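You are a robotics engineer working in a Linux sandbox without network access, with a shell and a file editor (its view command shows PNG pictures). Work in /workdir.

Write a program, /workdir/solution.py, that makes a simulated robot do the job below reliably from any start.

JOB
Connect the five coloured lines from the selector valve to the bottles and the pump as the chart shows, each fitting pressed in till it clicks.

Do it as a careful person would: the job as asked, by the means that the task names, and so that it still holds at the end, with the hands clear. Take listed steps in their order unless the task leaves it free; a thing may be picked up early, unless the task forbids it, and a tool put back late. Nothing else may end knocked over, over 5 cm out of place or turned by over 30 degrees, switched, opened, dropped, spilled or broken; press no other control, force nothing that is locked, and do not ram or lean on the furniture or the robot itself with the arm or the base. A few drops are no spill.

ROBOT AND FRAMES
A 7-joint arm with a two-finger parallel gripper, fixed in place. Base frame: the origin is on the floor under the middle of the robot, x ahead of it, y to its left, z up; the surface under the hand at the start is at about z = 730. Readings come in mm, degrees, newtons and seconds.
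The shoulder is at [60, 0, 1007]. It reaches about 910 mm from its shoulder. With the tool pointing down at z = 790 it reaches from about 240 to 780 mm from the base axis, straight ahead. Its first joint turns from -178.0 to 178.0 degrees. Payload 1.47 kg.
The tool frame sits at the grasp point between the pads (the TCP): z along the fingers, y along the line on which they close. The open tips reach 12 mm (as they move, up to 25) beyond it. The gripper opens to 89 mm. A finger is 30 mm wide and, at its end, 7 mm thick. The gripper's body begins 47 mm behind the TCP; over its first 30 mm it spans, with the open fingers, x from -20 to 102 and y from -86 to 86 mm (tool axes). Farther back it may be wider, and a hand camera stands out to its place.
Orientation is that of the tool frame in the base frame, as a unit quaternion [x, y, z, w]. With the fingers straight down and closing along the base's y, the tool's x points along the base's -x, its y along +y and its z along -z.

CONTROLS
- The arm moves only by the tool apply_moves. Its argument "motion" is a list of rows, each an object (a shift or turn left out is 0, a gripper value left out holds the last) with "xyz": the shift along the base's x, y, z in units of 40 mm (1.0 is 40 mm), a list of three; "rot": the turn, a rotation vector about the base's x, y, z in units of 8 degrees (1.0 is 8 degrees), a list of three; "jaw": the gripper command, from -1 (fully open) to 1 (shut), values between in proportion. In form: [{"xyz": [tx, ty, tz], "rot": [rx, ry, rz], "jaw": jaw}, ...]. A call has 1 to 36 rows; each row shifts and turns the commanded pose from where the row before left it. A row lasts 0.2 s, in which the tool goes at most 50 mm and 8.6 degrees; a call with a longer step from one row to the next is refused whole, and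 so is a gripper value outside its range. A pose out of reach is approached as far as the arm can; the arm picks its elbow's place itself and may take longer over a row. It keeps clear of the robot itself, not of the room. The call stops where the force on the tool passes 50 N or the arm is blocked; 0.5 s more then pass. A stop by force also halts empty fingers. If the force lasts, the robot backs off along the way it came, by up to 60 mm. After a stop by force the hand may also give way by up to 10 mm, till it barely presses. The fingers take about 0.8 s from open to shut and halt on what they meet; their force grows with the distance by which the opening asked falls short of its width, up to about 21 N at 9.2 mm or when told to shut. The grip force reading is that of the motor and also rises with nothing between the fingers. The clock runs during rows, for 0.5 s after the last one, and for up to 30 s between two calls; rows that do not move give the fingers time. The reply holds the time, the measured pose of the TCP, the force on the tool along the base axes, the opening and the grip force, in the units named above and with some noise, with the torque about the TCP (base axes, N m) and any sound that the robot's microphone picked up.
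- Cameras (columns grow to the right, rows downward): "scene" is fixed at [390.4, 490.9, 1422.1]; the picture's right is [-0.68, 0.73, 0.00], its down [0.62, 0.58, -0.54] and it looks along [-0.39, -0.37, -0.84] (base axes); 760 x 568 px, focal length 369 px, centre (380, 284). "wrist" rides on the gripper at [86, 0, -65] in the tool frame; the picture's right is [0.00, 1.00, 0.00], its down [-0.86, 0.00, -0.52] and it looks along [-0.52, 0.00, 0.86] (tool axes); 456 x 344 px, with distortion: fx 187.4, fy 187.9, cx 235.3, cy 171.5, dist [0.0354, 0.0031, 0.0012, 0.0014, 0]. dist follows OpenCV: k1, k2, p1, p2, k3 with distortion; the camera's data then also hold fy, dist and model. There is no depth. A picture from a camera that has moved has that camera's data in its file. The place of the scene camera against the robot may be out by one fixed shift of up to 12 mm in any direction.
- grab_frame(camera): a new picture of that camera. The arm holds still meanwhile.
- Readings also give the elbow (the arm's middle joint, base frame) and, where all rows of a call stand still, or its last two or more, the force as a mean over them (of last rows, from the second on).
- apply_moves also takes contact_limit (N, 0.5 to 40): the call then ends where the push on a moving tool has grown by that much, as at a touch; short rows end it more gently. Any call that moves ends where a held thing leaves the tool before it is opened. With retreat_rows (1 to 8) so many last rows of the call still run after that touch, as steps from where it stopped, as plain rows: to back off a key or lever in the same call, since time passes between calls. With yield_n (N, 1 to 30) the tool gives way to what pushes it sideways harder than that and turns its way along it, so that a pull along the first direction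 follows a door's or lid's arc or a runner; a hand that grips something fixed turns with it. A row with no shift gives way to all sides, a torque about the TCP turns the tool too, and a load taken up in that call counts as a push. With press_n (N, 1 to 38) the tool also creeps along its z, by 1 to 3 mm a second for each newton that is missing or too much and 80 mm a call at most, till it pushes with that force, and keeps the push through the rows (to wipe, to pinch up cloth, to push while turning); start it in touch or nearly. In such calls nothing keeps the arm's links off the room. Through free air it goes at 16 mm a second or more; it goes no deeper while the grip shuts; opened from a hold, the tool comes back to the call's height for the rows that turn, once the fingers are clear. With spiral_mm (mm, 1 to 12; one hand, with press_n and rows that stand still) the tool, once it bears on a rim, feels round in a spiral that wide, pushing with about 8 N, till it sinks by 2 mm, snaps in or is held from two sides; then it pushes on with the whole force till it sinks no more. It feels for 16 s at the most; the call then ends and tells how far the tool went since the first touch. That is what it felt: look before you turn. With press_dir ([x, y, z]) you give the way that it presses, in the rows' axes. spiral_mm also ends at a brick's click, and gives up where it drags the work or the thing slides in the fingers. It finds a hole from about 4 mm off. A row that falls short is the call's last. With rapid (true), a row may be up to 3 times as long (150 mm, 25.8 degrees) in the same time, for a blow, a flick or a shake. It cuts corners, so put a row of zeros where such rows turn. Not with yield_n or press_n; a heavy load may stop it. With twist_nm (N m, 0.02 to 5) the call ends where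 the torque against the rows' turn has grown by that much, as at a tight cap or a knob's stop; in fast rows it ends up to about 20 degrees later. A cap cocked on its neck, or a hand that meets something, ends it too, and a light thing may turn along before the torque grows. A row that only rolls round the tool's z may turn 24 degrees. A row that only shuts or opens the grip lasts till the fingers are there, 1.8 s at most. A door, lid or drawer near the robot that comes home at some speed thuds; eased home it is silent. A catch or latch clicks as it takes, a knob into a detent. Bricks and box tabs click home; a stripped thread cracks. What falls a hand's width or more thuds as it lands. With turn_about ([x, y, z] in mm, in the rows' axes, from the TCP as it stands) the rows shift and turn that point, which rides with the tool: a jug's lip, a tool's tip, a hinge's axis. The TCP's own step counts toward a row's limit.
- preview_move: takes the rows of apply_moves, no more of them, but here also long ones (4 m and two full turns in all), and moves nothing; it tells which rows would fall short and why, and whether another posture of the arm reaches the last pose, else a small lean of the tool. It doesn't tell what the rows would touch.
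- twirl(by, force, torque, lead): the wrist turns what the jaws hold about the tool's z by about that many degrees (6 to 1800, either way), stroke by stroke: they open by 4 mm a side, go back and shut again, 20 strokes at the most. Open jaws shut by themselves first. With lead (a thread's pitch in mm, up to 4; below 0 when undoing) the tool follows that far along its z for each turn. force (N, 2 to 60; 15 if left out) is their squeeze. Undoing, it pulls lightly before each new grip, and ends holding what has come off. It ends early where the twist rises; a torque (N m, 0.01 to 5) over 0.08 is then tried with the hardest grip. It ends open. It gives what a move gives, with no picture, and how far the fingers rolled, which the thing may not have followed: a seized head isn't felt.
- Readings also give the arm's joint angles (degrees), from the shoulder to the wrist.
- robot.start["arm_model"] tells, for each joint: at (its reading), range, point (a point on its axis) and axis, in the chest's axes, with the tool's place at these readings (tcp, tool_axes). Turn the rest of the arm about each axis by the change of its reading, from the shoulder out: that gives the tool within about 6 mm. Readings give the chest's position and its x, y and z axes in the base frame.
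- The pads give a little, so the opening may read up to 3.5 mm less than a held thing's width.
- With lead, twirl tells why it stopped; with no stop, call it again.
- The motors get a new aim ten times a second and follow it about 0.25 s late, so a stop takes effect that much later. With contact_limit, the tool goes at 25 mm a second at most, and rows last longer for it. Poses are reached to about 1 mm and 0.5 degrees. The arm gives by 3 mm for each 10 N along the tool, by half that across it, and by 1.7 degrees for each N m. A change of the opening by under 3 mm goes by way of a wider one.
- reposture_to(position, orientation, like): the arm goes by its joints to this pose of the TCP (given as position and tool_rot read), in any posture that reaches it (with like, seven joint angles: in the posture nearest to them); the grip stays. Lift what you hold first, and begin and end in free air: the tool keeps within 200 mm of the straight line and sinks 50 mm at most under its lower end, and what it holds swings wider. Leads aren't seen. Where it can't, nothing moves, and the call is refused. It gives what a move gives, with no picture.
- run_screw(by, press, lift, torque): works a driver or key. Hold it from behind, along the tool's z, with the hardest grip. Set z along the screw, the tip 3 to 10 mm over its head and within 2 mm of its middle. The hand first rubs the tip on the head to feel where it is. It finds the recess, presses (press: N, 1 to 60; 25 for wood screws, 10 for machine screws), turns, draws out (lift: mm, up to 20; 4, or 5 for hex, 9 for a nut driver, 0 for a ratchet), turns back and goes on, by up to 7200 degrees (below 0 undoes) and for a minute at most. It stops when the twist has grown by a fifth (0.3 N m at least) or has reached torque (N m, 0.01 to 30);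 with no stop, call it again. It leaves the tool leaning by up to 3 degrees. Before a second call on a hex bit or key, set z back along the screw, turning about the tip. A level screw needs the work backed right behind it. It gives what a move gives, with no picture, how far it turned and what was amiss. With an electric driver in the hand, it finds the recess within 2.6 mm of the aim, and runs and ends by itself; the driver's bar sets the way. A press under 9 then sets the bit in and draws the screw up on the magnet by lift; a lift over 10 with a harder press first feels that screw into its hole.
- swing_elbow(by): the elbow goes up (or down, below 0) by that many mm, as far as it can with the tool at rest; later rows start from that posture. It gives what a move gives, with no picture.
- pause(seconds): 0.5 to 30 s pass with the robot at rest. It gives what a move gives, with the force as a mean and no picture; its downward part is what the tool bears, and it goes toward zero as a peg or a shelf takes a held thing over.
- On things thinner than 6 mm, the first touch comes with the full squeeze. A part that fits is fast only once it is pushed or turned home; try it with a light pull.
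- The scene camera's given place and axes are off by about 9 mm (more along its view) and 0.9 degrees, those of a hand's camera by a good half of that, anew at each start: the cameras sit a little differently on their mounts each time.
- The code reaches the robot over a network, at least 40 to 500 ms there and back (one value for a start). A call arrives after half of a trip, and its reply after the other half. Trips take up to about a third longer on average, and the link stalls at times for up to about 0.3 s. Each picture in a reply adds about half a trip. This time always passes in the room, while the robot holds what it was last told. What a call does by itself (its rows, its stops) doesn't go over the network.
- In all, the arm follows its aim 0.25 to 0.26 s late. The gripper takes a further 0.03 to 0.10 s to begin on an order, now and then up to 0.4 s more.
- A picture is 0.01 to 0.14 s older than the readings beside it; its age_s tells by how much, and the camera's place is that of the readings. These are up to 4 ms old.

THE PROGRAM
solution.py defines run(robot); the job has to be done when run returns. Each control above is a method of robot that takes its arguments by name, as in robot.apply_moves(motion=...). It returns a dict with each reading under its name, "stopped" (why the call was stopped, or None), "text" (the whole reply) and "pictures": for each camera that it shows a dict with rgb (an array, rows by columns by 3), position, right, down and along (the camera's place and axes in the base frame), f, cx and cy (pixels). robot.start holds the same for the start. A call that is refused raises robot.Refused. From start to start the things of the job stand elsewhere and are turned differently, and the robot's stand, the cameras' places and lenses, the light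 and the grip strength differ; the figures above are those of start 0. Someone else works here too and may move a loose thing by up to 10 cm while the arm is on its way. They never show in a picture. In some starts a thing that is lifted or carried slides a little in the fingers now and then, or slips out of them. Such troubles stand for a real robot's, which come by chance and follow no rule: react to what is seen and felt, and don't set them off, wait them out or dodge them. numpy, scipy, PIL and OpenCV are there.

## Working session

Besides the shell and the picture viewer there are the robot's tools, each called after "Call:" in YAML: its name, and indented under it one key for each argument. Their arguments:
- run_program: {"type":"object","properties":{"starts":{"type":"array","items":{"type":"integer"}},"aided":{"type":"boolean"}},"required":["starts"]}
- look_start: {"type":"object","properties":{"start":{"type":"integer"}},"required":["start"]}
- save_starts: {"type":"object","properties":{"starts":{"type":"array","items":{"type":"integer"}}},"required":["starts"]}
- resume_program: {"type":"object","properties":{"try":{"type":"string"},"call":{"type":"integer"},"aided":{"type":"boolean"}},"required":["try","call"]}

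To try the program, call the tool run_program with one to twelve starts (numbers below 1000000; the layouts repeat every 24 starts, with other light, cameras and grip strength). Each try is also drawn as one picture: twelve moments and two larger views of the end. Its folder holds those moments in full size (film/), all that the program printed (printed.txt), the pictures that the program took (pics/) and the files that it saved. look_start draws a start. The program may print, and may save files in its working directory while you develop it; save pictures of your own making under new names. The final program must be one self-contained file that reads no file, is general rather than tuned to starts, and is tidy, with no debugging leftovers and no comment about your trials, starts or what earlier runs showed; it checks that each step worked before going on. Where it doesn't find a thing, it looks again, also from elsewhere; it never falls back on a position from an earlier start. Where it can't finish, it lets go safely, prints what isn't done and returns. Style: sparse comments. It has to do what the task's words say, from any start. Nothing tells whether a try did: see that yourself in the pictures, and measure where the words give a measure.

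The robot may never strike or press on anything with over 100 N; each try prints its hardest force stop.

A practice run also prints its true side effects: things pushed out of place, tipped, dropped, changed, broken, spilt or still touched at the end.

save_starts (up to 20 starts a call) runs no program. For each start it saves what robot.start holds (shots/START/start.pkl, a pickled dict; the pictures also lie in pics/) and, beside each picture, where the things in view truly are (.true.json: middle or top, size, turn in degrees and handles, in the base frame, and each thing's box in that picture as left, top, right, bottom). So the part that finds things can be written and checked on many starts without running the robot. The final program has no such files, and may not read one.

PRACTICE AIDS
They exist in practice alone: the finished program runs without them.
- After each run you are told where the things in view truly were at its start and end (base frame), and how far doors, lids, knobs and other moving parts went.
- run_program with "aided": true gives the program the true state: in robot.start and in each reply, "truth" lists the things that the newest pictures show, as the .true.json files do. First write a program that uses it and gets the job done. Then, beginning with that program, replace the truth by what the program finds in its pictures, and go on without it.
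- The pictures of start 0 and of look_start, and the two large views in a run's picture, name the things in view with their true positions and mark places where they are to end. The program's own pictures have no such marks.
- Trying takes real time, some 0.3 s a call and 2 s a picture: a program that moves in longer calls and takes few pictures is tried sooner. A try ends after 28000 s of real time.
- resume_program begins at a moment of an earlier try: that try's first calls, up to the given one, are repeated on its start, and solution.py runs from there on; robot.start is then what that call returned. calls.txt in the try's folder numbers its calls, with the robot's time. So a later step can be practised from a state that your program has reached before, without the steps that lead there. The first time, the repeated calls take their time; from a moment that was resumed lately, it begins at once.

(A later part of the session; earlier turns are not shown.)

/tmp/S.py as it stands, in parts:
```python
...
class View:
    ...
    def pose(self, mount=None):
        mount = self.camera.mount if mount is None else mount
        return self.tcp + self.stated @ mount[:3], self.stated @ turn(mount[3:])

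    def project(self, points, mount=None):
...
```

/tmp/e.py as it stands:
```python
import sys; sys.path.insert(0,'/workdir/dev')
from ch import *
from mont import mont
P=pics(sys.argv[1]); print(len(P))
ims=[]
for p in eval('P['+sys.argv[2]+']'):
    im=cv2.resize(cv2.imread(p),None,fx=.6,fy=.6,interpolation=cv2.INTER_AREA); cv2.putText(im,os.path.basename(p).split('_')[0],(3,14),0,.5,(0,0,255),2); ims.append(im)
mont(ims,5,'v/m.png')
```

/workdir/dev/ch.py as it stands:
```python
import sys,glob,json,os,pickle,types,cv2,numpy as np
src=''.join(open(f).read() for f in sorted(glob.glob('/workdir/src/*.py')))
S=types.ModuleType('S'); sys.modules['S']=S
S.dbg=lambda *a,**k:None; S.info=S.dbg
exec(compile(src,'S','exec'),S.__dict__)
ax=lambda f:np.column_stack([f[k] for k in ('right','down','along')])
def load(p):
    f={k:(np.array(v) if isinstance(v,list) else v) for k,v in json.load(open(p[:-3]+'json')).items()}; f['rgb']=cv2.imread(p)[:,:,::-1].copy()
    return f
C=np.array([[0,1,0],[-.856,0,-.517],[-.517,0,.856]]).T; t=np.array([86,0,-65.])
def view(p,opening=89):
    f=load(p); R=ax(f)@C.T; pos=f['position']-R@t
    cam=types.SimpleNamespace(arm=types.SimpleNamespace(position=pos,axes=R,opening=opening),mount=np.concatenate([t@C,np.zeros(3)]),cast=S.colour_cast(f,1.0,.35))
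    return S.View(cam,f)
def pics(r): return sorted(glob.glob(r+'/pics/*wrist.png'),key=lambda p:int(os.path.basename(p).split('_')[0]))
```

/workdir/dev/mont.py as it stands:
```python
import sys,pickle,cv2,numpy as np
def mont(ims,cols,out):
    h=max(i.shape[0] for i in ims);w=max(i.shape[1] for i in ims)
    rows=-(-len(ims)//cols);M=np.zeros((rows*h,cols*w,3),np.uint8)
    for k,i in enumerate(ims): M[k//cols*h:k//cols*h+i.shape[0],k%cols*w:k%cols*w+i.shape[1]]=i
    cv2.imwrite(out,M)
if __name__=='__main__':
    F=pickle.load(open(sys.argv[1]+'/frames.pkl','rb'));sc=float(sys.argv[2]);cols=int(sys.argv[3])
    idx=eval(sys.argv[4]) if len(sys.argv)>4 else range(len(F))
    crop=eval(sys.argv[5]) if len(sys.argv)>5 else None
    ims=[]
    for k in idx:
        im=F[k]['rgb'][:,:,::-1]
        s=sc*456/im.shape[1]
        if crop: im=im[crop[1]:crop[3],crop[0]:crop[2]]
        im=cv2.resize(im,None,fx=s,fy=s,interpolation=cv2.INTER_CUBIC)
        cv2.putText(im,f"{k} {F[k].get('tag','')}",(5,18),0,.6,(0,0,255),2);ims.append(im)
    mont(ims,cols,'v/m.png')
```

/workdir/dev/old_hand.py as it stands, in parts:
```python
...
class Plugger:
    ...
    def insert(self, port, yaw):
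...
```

Call:
run_program:
  starts: [4271,4272,4273,4274,4275,4276,4277,4278,4279,4280,4281,4282]

```text
start 4271: the program ran to its end; ended at 2562 s after 1749 calls; force stops 0; side effects: none; picture: runs/072_start4271/film.png
truly, at the start (base frame, mm): red line middle [158.0, 440.0, 734.0]; red fitting middle [-8.0, 548.0, 736.0], turned 51.0 degrees; red fitting middle [326.0, 333.0, 736.0], turned 54.0 degrees; white line middle [108.0, 467.0, 732.0]; white fitting middle [-29.0, 613.0, 736.0], turned 45.0 degrees; white fitting middle [243.0, 320.0, 736.0], turned 43.0 degrees; yellow line middle [165.0, 441.0, 732.0]; yellow fitting middle [48.0, 603.0, 736.0], turned 38.0 degrees; yellow fitting middle [288.0, 283.0, 736.0], turned 42.0 degrees; blue line middle [148.0, 532.0, 732.0]; blue fitting middle [18.0, 683.0, 736.0], turned 41.0 degrees; blue fitting middle [279.0, 380.0, 736.0], turned 41.0 degrees; green line middle [183.0, 573.0, 732.0]; green fitting middle [46.0, 718.0, 736.0], turned 43.0 degrees; green fitting middle [320.0, 427.0, 736.0], turned 43.0 degrees
truly, at the end (base frame, mm): red line middle [192.0, 722.0, 827.0]; red fitting middle [190.0, 721.0, 850.0], turned 25.0 degrees; red fitting middle [255.0, 666.0, 800.0], turned 67.0 degrees; white line middle [364.0, 591.0, 826.0]; white fitting middle [299.0, 660.0, 800.0], turned 9.0 degrees; white fitting middle [322.0, 524.0, 840.0], turned -132.0 degrees; yellow line middle [339.0, 488.0, 814.0]; yellow fitting middle [306.0, 615.0, 802.0], turned 44.0 degrees; yellow fitting middle [388.0, 374.0, 850.0], turned -161.0 degrees; blue line middle [221.0, 688.0, 852.0]; blue fitting middle [130.0, 780.0, 850.0], turned 68.0 degrees; blue fitting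 middle [235.0, 627.0, 800.0], turned -120.0 degrees; green line middle [355.0, 526.0, 824.0]; green fitting middle [266.0, 595.0, 800.0], turned -31.0 degrees; green fitting middle [408.0, 489.0, 850.0], turned -122.0 degrees
white line: the arm has no way there
All five lines are connected.

start 4272: the program ran to its end; ended at 1465 s after 1014 calls; force stops 0; side effects: none; picture: runs/072_start4272/film.png
truly, at the start (base frame, mm): red line middle [60.0, 425.0, 732.0]; red fitting middle [-88.0, 559.0, 736.0], turned 48.0 degrees; red fitting middle [208.0, 290.0, 736.0], turned 48.0 degrees; white line middle [133.0, 443.0, 732.0]; white fitting middle [-15.0, 577.0, 736.0], turned 48.0 degrees; white fitting middle [282.0, 309.0, 736.0], turned 48.0 degrees; yellow line middle [102.0, 498.0, 732.0]; yellow fitting middle [-40.0, 639.0, 736.0], turned 45.0 degrees; yellow fitting middle [243.0, 356.0, 736.0], turned 45.0 degrees; blue line middle [136.0, 515.0, 732.0]; blue fitting middle [-5.0, 657.0, 736.0], turned 45.0 degrees; blue fitting middle [278.0, 374.0, 736.0], turned 45.0 degrees; green line middle [151.0, 562.0, 732.0]; green fitting middle [7.0, 701.0, 736.0], turned 46.0 degrees; green fitting middle [294.0, 422.0, 736.0], turned 46.0 degrees; tip rack middle [569.0, 279.0, 757.0], turned -45.0 degrees
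truly, at the end (base frame, mm): red line middle [231.0, 648.0, 850.0]; red fitting middle [155.0, 685.0, 850.0], turned 67.0 degrees; red fitting middle [219.0, 631.0, 800.0], turned -113.0 degrees; white line middle [323.0, 586.0, 892.0]; white fitting middle [264.0, 624.0, 800.0], turned 54.0 degrees; white fitting middle [286.0, 489.0, 840.0], turned -141.0 degrees; yellow line middle [358.0, 470.0, 859.0]; yellow fitting middle [271.0, 580.0, 800.0], turned 53.0 degrees; yellow fitting middle [353.0, 339.0, 850.0], turned -168.0 degrees; blue line middle [145.0, 680.0, 816.0]; blue fitting middle [95.0, 745.0, 850.0], turned 67.0 degrees; blue fitting middle [200.0, 592.0, 800.0], turned -74.0 degrees; green line middle [315.0, 491.0, 820.0]; green fitting middle [372.0, 453.0, 850.0], turned 49.0 degrees; green fitting middle [231.0, 560.0, 800.0], turned 98.0 degrees
All five lines are connected.

start 4273: the program ran to its end; ended at 1424 s after 996 calls; force stops 0; side effects: none; picture: runs/072_start4273/film.png
truly, at the start (base frame, mm): red line middle [202.0, 430.0, 732.0]; red fitting middle [64.0, 576.0, 736.0], turned 43.0 degrees; red fitting middle [339.0, 284.0, 736.0], turned 43.0 degrees; white line middle [225.0, 463.0, 732.0]; white fitting middle [84.0, 605.0, 736.0], turned 45.0 degrees; white fitting middle [367.0, 322.0, 736.0], turned 45.0 degrees; yellow line middle [243.0, 498.0, 732.0]; yellow fitting middle [102.0, 639.0, 736.0], turned 45.0 degrees; yellow fitting middle [385.0, 356.0, 736.0], turned 45.0 degrees; blue line middle [278.0, 515.0, 732.0]; blue fitting middle [136.0, 657.0, 736.0], turned 45.0 degrees; blue fitting middle [419.0, 374.0, 736.0], turned 45.0 degrees; green line middle [292.0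, 557.0, 732.0]; green fitting middle [146.0, 695.0, 736.0], turned 47.0 degrees; green fitting middle [437.0, 420.0, 736.0], turned 47.0 degrees
truly, at the end (base frame, mm): red line middle [392.0, 642.0, 877.0]; red fitting middle [296.0, 685.0, 850.0], turned 67.0 degrees; red fitting middle [361.0, 631.0, 800.0], turned -163.0 degrees; white line middle [469.0, 583.0, 888.0]; white fitting middle [406.0, 624.0, 800.0], turned 11.0 degrees; white fitting middle [428.0, 489.0, 840.0], turned -139.0 degrees; yellow line middle [435.0, 450.0, 829.0]; yellow fitting middle [412.0, 580.0, 800.0], turned 53.0 degrees; yellow fitting middle [494.0, 339.0, 850.0], turned -76.0 degrees; blue line middle [284.0, 686.0, 820.0]; blue fitting middle [236.0, 745.0, 850.0], turned 69.0 degrees; blue fitting middle [341.0, 592.0, 800.0], turned -38.0 degrees; green line middle [455.0, 492.0, 818.0]; green fitting middle [514.0, 453.0, 850.0], turned 61.0 degrees; green fitting middle [372.0, 560.0, 800.0], turned 92.0 degrees
All five lines are connected.

start 4274: the program ran to its end; ended at 1706 s after 1198 calls; force stops 0; side effects: none; picture: runs/072_start4274/film.png
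truly, at the start (base frame, mm): red line middle [156.0, 410.0, 732.0]; red fitting middle [14.0, 552.0, 736.0], turned 45.0 degrees; red fitting middle [297.0, 269.0, 736.0], turned 45.0 degrees; white line middle [218.0, 373.0, 732.0]; white fitting middle [91.0, 527.0, 736.0], turned 40.0 degrees; white fitting middle [346.0, 220.0, 736.0], turned 40.0 degrees; yellow line middle [189.0, 459.0, 733.0]; yellow fitting middle [49.0, 603.0, 736.0], turned 44.0 degrees; yellow fitting middle [334.0, 322.0, 737.0], turned 47.0 degrees; blue line middle [240.0, 422.0, 732.0]; blue fitting middle [118.0, 580.0, 736.0], turned 38.0 degrees; blue fitting middle [362.0, 263.0, 736.0], turned 38.0 degrees; green line middle [273.0, 504.0, 732.0]; green fitting middle [135.0, 649.0, 736.0], turned 44.0 degrees; green fitting middle [411.0, 359.0, 736.0], turned 44.0 degrees
truly, at the end (base frame, mm): red line middle [357.0, 622.0, 886.0]; red fitting middle [261.0, 650.0, 850.0], turned 68.0 degrees; red fitting middle [326.0, 596.0, 800.0], turned -165.0 degrees; white line middle [365.0, 523.0, 821.0]; white fitting middle [371.0, 589.0, 800.0], turned 5.0 degrees; white fitting middle [393.0, 453.0, 841.0], turned -147.0 degrees; yellow line middle [461.0, 435.0, 861.0]; yellow fitting middle [377.0, 545.0, 800.0], turned 50.0 degrees; yellow fitting middle [459.0, 303.0, 850.0], turned -170.0 degrees; blue line middle [249.0, 646.0, 816.0]; blue fitting middle [201.0, 710.0, 850.0], turned 68.0 degrees; blue fitting middle [306.0, 556.0, 800.0], turned -89.0 degrees; green line middle [425.0, 455.0, 825.0]; green fitting middle [337.0, 525.0, 800.0], turned -96.0 degrees; green fitting middle [478.0, 418.0, 850.0], turned -125.0 degrees
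All five lines are connected.

start 4275: the program ran to its end; ended at 1837 s after 1312 calls; force stops 0; side effects: none; picture: runs/072_start4275/film.png
truly, at the start (base frame, mm): red line middle [138.0, 409.0, 732.0]; red fitting middle [8.0, 560.0, 736.0], turned 41.0 degrees; red fitting middle [269.0, 258.0, 736.0], turned 41.0 degrees; white line middle [262.0, 456.0, 733.0]; white fitting middle [153.0, 624.0, 736.0], turned 37.0 degrees; white fitting middle [364.0, 284.0, 736.0], turned 32.0 degrees; yellow line middle [161.0, 459.0, 732.0]; yellow fitting middle [32.0, 612.0, 736.0], turned 40.0 degrees; yellow fitting middle [290.0, 307.0, 736.0], turned 40.0 degrees; blue line middle [206.0, 516.0, 732.0]; blue fitting middle [66.0, 657.0, 736.0], turned 44.0 degrees; blue fitting middle [346.0, 377.0, 736.0], turned 36.0 degrees; green line middle [237.0, 559.0, 732.0]; green fitting middle [104.0, 709.0, 736.0], turned 42.0 degrees; green fitting middle [369.0, 410.0, 736.0], turned 42.0 degrees; line chart middle [493.0, 687.0, 863.0], turned -61.0 degrees
truly, at the end (base frame, mm): red line middle [324.0, 662.0, 881.0]; red fitting middle [225.0, 685.0, 850.0], turned 67.0 degrees; red fitting middle [290.0, 631.0, 800.0], turned -121.0 degrees; white line middle [339.0, 578.0, 822.0]; white fitting middle [335.0, 624.0, 800.0], turned 23.0 degrees; white fitting middle [357.0, 489.0, 841.0], turned -153.0 degrees; yellow line middle [428.0, 470.0, 859.0]; yellow fitting middle [341.0, 580.0, 800.0], turned 50.0 degrees; yellow fitting middle [424.0, 339.0, 850.0], turned -169.0 degrees; blue line middle [216.0, 680.0, 816.0]; blue fitting middle [165.0, 745.0, 850.0], turned 67.0 degrees; blue fitting middle [270.0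, 592.0, 800.0], turned -81.0 degrees; green line middle [418.0, 529.0, 854.0]; green fitting middle [302.0, 560.0, 800.0], turned 10.0 degrees; green fitting middle [443.0, 453.0, 850.0], turned -123.0 degrees; line chart middle [493.0, 687.0, 863.0], turned -61.0 degrees
All five lines are connected.

start 4276: the program ran to its end; ended at 1555 s after 1223 calls; force stops 0; side effects: none; picture: runs/072_start4276/film.png
truly, at the start (base frame, mm): red line middle [148.0, 445.0, 732.0]; red fitting middle [1.0, 581.0, 736.0], turned 47.0 degrees; red fitting middle [296.0, 310.0, 736.0], turned 48.0 degrees; white line middle [112.0, 502.0, 732.0]; white fitting middle [-29.0, 643.0, 736.0], turned 44.0 degrees; white fitting middle [253.0, 361.0, 736.0], turned 43.0 degrees; yellow line middle [137.0, 527.0, 732.0]; yellow fitting middle [-6.0, 668.0, 736.0], turned 45.0 degrees; yellow fitting middle [281.0, 389.0, 736.0], turned 48.0 degrees; blue line middle [172.0, 551.0, 732.0]; blue fitting middle [30.0, 692.0, 736.0], turned 45.0 degrees; blue fitting middle [313.0, 409.0, 736.0], turned 45.0 degrees; green line middle [196.0, 600.0, 732.0]; green fitting middle [62.0, 748.0, 736.0], turned 42.0 degrees; green fitting middle [331.0, 452.0, 736.0], turned 42.0 degrees
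truly, at the end (base frame, mm): red line middle [266.0, 673.0, 843.0]; red fitting middle [190.0, 721.0, 850.0], turned 69.0 degrees; red fitting middle [255.0, 667.0, 800.0], turned -112.0 degrees; white line middle [370.0, 603.0, 857.0]; white fitting middle [299.0, 660.0, 800.0], turned 54.0 degrees; white fitting middle [322.0, 524.0, 840.0], turned -133.0 degrees; yellow line middle [393.0, 506.0, 857.0]; yellow fitting middle [306.0, 616.0, 800.0], turned 54.0 degrees; yellow fitting middle [388.0, 374.0, 850.0], turned -162.0 degrees; blue line middle [187.0, 702.0, 824.0]; blue fitting middle [130.0, 781.0, 850.0], turned 68.0 degrees; blue fitting middle [235.0, 627.0, 800.0], turned -121.0 degrees; green line middle [328.0, 587.0, 893.0]; green fitting middle [408.0, 489.0, 850.0], turned 60.0 degrees; green fitting middle [266.0, 595.0, 800.0], turned -44.0 degrees
All five lines are connected.

start 4277: the program ran to its end; ended at 1999 s after 1106 calls; force stops 0; side effects: none; picture: runs/072_start4277/film.png
truly, at the start (base frame, mm): red line middle [168.0, 441.0, 732.0]; red fitting middle [33.0, 589.0, 736.0], turned 42.0 degrees; red fitting middle [303.0, 294.0, 736.0], turned 42.0 degrees; white line middle [255.0, 425.0, 732.0]; white fitting middle [122.0, 573.0, 736.0], turned 42.0 degrees; white fitting middle [389.0, 276.0, 736.0], turned 42.0 degrees; yellow line middle [224.0, 498.0, 732.0]; yellow fitting middle [81.0, 637.0, 736.0], turned 46.0 degrees; yellow fitting middle [367.0, 358.0, 736.0], turned 46.0 degrees; blue line middle [259.0, 519.0, 732.0]; blue fitting middle [113.0, 655.0, 736.0], turned 47.0 degrees; blue fitting middle [406.0, 383.0, 736.0], turned 47.0 degrees; green line middle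 [304.0, 551.0, 732.0]; green fitting middle [167.0, 697.0, 736.0], turned 43.0 degrees; green fitting middle [442.0, 406.0, 736.0], turned 43.0 degrees
truly, at the end (base frame, mm): red line middle [373.0, 648.0, 856.0]; red fitting middle [296.0, 685.0, 850.0], turned 68.0 degrees; red fitting middle [361.0, 631.0, 800.0], turned -120.0 degrees; white line middle [469.0, 582.0, 887.0]; white fitting middle [405.0, 624.0, 800.0], turned 9.0 degrees; white fitting middle [428.0, 489.0, 840.0], turned -141.0 degrees; yellow line middle [437.0, 449.0, 826.0]; yellow fitting middle [412.0, 580.0, 800.0], turned 52.0 degrees; yellow fitting middle [494.0, 338.0, 850.0], turned -77.0 degrees; blue line middle [284.0, 684.0, 818.0]; blue fitting middle [236.0, 745.0, 850.0], turned 67.0 degrees; blue fitting middle [341.0, 592.0, 800.0], turned -37.0 degrees; green line middle [453.0, 496.0, 825.0]; green fitting middle [373.0, 561.0, 801.0], turned 145.0 degrees; green fitting middle [514.0, 453.0, 850.0], turned -22.0 degrees
green line: the hand was held up on its way
All five lines are connected.

start 4278: the program ran to its end; ended at 1519 s after 1082 calls; force stops 0; side effects: none; picture: runs/072_start4278/film.png
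truly, at the start (base frame, mm): red line middle [-6.0, 476.0, 732.0]; red fitting middle [-154.0, 610.0, 736.0], turned 48.0 degrees; red fitting middle [143.0, 342.0, 736.0], turned 48.0 degrees; white line middle [79.0, 451.0, 732.0]; white fitting middle [-62.0, 592.0, 736.0], turned 45.0 degrees; white fitting middle [221.0, 311.0, 736.0], turned 45.0 degrees; yellow line middle [77.0, 513.0, 732.0]; yellow fitting middle [-59.0, 659.0, 736.0], turned 43.0 degrees; yellow fitting middle [214.0, 367.0, 736.0], turned 43.0 degrees; blue line middle [101.0, 551.0, 732.0]; blue fitting middle [-40.0, 692.0, 736.0], turned 45.0 degrees; blue fitting middle [243.0, 409.0, 736.0], turned 45.0 degrees; green line middle [138.0, 590.0, 732.0]; green fitting middle [-3.0, 731.0, 736.0], turned 45.0 degrees; green fitting middle [279.0, 448.0, 736.0], turned 45.0 degrees
truly, at the end (base frame, mm): red line middle [195.0, 686.0, 852.0]; red fitting middle [119.0, 720.0, 850.0], turned 68.0 degrees; red fitting middle [184.0, 667.0, 800.0], turned -113.0 degrees; white line middle [287.0, 622.0, 893.0]; white fitting middle [229.0, 660.0, 800.0], turned 54.0 degrees; white fitting middle [251.0, 524.0, 840.0], turned -135.0 degrees; yellow line middle [323.0, 506.0, 859.0]; yellow fitting middle [235.0, 616.0, 800.0], turned 54.0 degrees; yellow fitting middle [318.0, 374.0, 850.0], turned -160.0 degrees; blue line middle [110.0, 716.0, 819.0]; blue fitting middle [59.0, 780.0, 850.0], turned 68.0 degrees; blue fitting middle [164.0, 627.0, 800.0], turned -67.0 degrees; green line middle [278.0, 526.0, 826.0]; green fitting middle [196.0, 595.0, 800.0], turned -119.0 degrees; green fitting middle [337.0, 488.0, 850.0], turned -125.0 degrees
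All five lines are connected.

start 4279: the program ran to its end; ended at 1318 s after 975 calls; force stops 0; side effects: none; picture: runs/072_start4279/film.png
truly, at the start (base frame, mm): red line middle [115.0, 421.0, 732.0]; red fitting middle [-20.0, 568.0, 736.0], turned 43.0 degrees; red fitting middle [251.0, 274.0, 736.0], turned 43.0 degrees; white line middle [120.0, 483.0, 732.0]; white fitting middle [-21.0, 625.0, 736.0], turned 45.0 degrees; white fitting middle [262.0, 342.0, 736.0], turned 45.0 degrees; yellow line middle [146.0, 525.0, 732.0]; yellow fitting middle [3.0, 666.0, 736.0], turned 45.0 degrees; yellow fitting middle [288.0, 384.0, 736.0], turned 45.0 degrees; blue line middle [172.0, 551.0, 732.0]; blue fitting middle [30.0, 692.0, 736.0], turned 45.0 degrees; blue fitting middle [313.0, 409.0, 736.0], turned 45.0 degrees; green line middle [214.0, 584.0, 732.0]; green fitting middle [76.0, 729.0, 736.0], turned 44.0 degrees; green fitting middle [353.0, 440.0, 736.0], turned 44.0 degrees
truly, at the end (base frame, mm): red line middle [266.0, 686.0, 855.0]; red fitting middle [190.0, 720.0, 850.0], turned 68.0 degrees; red fitting middle [255.0, 667.0, 800.0], turned -113.0 degrees; white line middle [352.0, 624.0, 898.0]; white fitting middle [299.0, 660.0, 800.0], turned 54.0 degrees; white fitting middle [322.0, 524.0, 840.0], turned -134.0 degrees; yellow line middle [393.0, 507.0, 861.0]; yellow fitting middle [306.0, 616.0, 800.0], turned 54.0 degrees; yellow fitting middle [388.0, 374.0, 850.0], turned -161.0 degrees; blue line middle [182.0, 714.0, 817.0]; blue fitting middle [130.0, 780.0, 850.0], turned 67.0 degrees; blue fitting middle [235.0, 627.0, 800.0], turned -75.0 degrees; green line middle [343.0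, 536.0, 816.0]; green fitting middle [266.0, 595.0, 800.0], turned 55.0 degrees; green fitting middle [408.0, 489.0, 850.0], turned -119.0 degrees
All five lines are connected.

start 4280: the program ran to its end; ended at 1628 s after 998 calls; force stops 0; side effects: none; picture: runs/072_start4280/film.png
truly, at the start (base frame, mm): red line middle [97.0, 458.0, 732.0]; red fitting middle [241.0, 319.0, 736.0], turned 46.0 degrees; white line middle [168.0, 467.0, 732.0]; white fitting middle [319.0, 337.0, 736.0], turned 45.0 degrees; yellow line middle [127.0, 531.0, 733.0]; yellow fitting middle [223.0, 363.0, 736.0], turned 11.0 degrees; blue line middle [172.0, 551.0, 732.0]; blue fitting middle [313.0, 409.0, 736.0], turned 45.0 degrees; green line middle [189.0, 585.0, 732.0]; green fitting middle [331.0, 444.0, 736.0], turned 45.0 degrees; tip rack middle [605.0, 315.0, 757.0], turned -45.0 degrees; line chart middle [521.0, 722.0, 863.0], turned -40.0 degrees
truly, at the end (base frame, mm): red line middle [265.0, 671.0, 842.0]; red fitting middle [190.0, 721.0, 850.0], turned 68.0 degrees; red fitting middle [255.0, 667.0, 800.0], turned -113.0 degrees; white line middle [354.0, 623.0, 897.0]; white fitting middle [299.0, 660.0, 800.0], turned 54.0 degrees; white fitting middle [322.0, 524.0, 840.0], turned -134.0 degrees; yellow line middle [393.0, 506.0, 861.0]; yellow fitting middle [306.0, 615.0, 800.0], turned 54.0 degrees; yellow fitting middle [388.0, 374.0, 850.0], turned -162.0 degrees; blue line middle [183.0, 714.0, 816.0]; blue fitting middle [130.0, 781.0, 850.0], turned 67.0 degrees; blue fitting middle [235.0, 627.0, 800.0], turned -74.0 degrees; green line middle [349.0, 526.0, 826.0]; green fitting middle [266.0,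 595.0, 800.0], turned -126.0 degrees; green fitting middle [408.0, 489.0, 851.0], turned -124.0 degrees
All five lines are connected.

start 4281: the program ran to its end; ended at 1696 s after 981 calls; force stops 0; side effects: none; picture: runs/072_start4281/film.png
truly, at the start (base frame, mm): red line middle [129.0, 424.0, 732.0]; red fitting middle [-14.0, 564.0, 736.0], turned 46.0 degrees; red fitting middle [272.0, 284.0, 736.0], turned 46.0 degrees; white line middle [155.0, 463.0, 732.0]; white fitting middle [13.0, 605.0, 736.0], turned 45.0 degrees; white fitting middle [296.0, 322.0, 736.0], turned 45.0 degrees; yellow line middle [173.0, 498.0, 732.0]; yellow fitting middle [31.0, 639.0, 736.0], turned 45.0 degrees; yellow fitting middle [314.0, 356.0, 736.0], turned 45.0 degrees; blue line middle [204.0, 516.0, 732.0]; blue fitting middle [61.0, 656.0, 736.0], turned 46.0 degrees; blue fitting middle [347.0, 377.0, 736.0], turned 46.0 degrees; green line middle [233.0, 551.0, 732.0]; green fitting middle [88.0, 689.0, 736.0], turned 46.0 degrees; green fitting middle [378.0, 414.0, 736.0], turned 46.0 degrees; tip rack middle [640.0, 279.0, 757.0], turned -45.0 degrees
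truly, at the end (base frame, mm): red line middle [302.0, 648.0, 853.0]; red fitting middle [226.0, 685.0, 850.0], turned 67.0 degrees; red fitting middle [290.0, 631.0, 800.0], turned -119.0 degrees; white line middle [394.0, 586.0, 892.0]; white fitting middle [335.0, 624.0, 800.0], turned 53.0 degrees; white fitting middle [357.0, 489.0, 840.0], turned -141.0 degrees; yellow line middle [427.0, 470.0, 860.0]; yellow fitting middle [341.0, 580.0, 800.0], turned 54.0 degrees; yellow fitting middle [423.0, 339.0, 850.0], turned -169.0 degrees; blue line middle [216.0, 680.0, 817.0]; blue fitting middle [165.0, 745.0, 850.0], turned 69.0 degrees; blue fitting middle [270.0, 592.0, 800.0], turned -82.0 degrees; green line middle [385.0, 491.0, 823.0]; green fitting middle [301.0, 560.0, 800.0], turned -134.0 degrees; green fitting middle [443.0, 453.0, 850.0], turned -118.0 degrees
All five lines are connected.

start 4282: the program ran to its end; ended at 1390 s after 1061 calls; force stops 0; side effects: none; picture: runs/072_start4282/film.png
truly, at the start (base frame, mm): red line middle [298.0, 352.0, 732.0]; red fitting middle [159.0, 495.0, 736.0], turned 44.0 degrees; red fitting middle [437.0, 208.0, 736.0], turned 44.0 degrees; white line middle [246.0, 433.0, 732.0]; white fitting middle [112.0, 581.0, 736.0], turned 42.0 degrees; white fitting middle [380.0, 284.0, 736.0], turned 42.0 degrees; yellow line middle [279.0, 462.0, 732.0]; yellow fitting middle [137.0, 604.0, 736.0], turned 45.0 degrees; yellow fitting middle [420.0, 321.0, 736.0], turned 45.0 degrees; blue line middle [313.0, 480.0, 732.0]; blue fitting middle [172.0, 622.0, 736.0], turned 45.0 degrees; blue fitting middle [455.0, 339.0, 736.0], turned 45.0 degrees; green line middle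 [350.0, 520.0, 732.0]; green fitting middle [212.0, 665.0, 736.0], turned 44.0 degrees; green fitting middle [488.0, 375.0, 736.0], turned 44.0 degrees
truly, at the end (base frame, mm): red line middle [427.0, 608.0, 882.0]; red fitting middle [332.0, 650.0, 850.0], turned 70.0 degrees; red fitting middle [396.0, 596.0, 800.0], turned -163.0 degrees; white line middle [500.0, 551.0, 892.0]; white fitting middle [441.0, 589.0, 800.0], turned 53.0 degrees; white fitting middle [463.0, 453.0, 840.0], turned -148.0 degrees; yellow line middle [473.0, 411.0, 824.0]; yellow fitting middle [447.0, 545.0, 800.0], turned 46.0 degrees; yellow fitting middle [530.0, 303.0, 850.0], turned -85.0 degrees; blue line middle [322.0, 656.0, 830.0]; blue fitting middle [271.0, 710.0, 850.0], turned 68.0 degrees; blue fitting middle [376.0, 556.0, 800.0], turned -87.0 degrees; green line middle [495.0, 456.0, 827.0]; green fitting middle [549.0, 418.0, 850.0], turned 68.0 degrees; green fitting middle [408.0, 525.0, 800.0], turned 84.0 degrees
All five lines are connected.
```

```bash
cd /workdir && ls runs/072_start4271/pics | grep wrist.png | cut -d_ -f1 | sort -n | tr '\n' ' '; echo; ls runs/072_start4277/pics | grep wrist.png | cut -d_ -f1 | sort -n | tail -28 | tr '\n' ' '; python3 - <<'E'
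import sys; sys.path.insert(0,'dev')
from ch import *
from mont import mont
ims=[]
for p in pics('runs/072_start4271')[15:]:
    v=view(p); P=np.array([290,620,795.]); q=v.project(P)
    if 15<q[0]<440 and 8<q[1]<230:
        d=np.linalg.norm(v.pose()[0]-P); s=int(150*187/d)
        im=cv2.resize(cv2.getRectSubPix(cv2.imread(p),(s,s),tuple(map(float,q))),(190,190),interpolation=cv2.INTER_CUBIC)
        cv2.putText(im,os.path.basename(p).split('_')[0],(3,14),0,.5,(0,0,255),2); ims.append(im)
print(len(ims)); mont(ims[-35:],7,'v/m.png')
E
```

```text
000 009 016 024 032 040 055 061 071 080 087 093 101 107 113 118 122 132 137 213 218 222 225 230 234 238 244 249 253 277 281 286 289 293 297 306 311 316 321 345 350 354 357 361 365 374 379 384 388 418 422 426 435 444 448 453 461 467 532 536 540 549 554 617 621 625 633 638 1173 1177 1181 1188 1193 1271 1276 1280 1283 1287 1291 1299 1304 1309 1313 1339 1343 1348 1354 1359 1427 1431 1435 1443 1448 1517 1521 1525 1530 1536 1604 1608 1612 1620 1625 1701 1705 1709 1716 1721 1793 1797 1801 1809 1814 1820 1824 
766 770 774 780 786 856 860 864 872 877 934 938 942 948 953 1019 1023 1028 1037 1043 1143 1147 1151 1155 1160 1165 1170 1176 66
```

View /workdir/v/m.png

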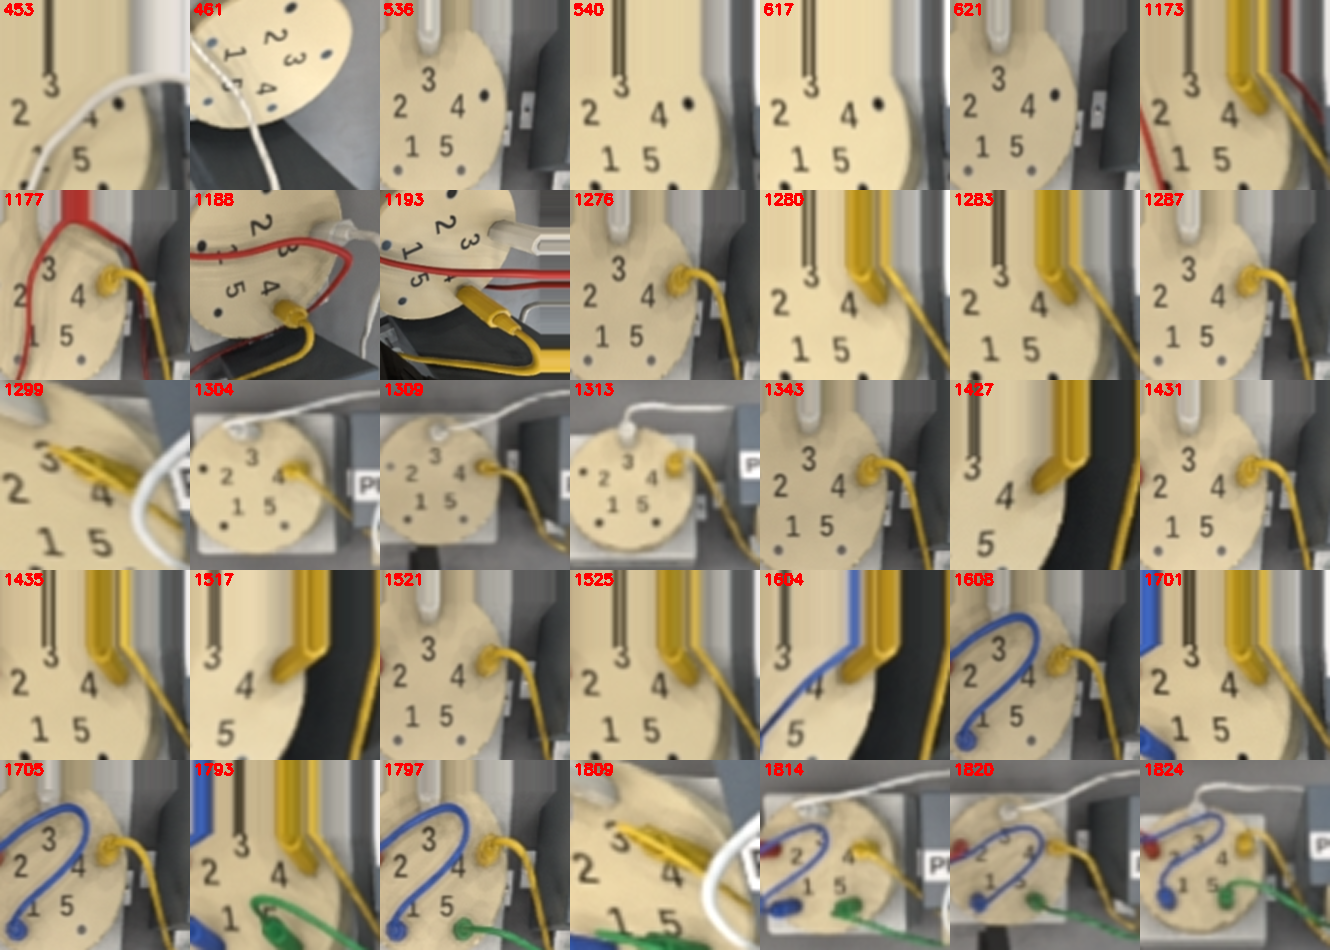

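```bash
cd /workdir && cmp solution.py dev/final_069.py && echo identical && python3 -c "import solution; print(callable(solution.run))" && cat runs/07[12]_*/printed.txt | sort | uniq -c && python3 /tmp/e.py runs/072_start4277 -10:
```

```text
identical
True
     24 All five lines are connected.
      1 green line: the hand was held up on its way
      1 white line: the arm has no way there
77
```

View /workdir/v/m.png

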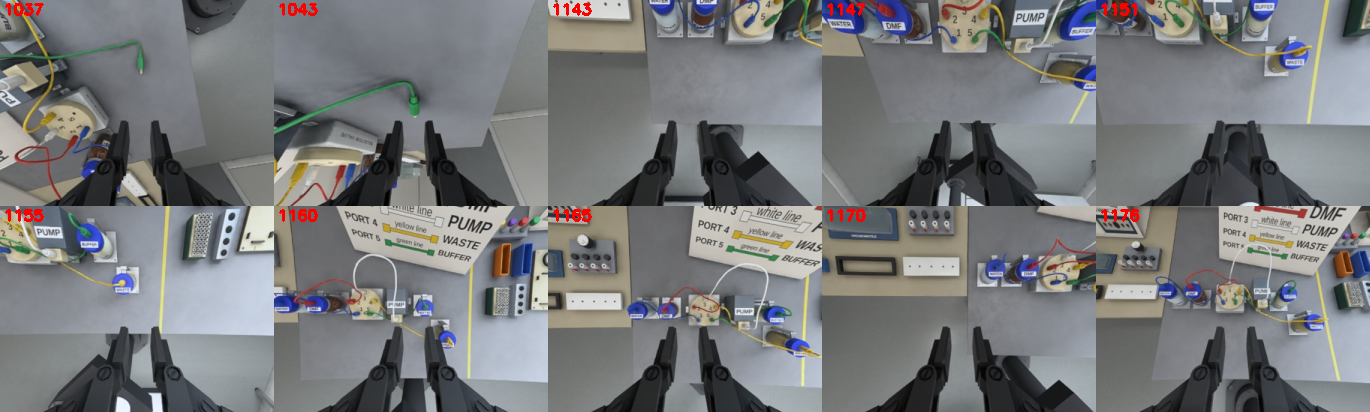

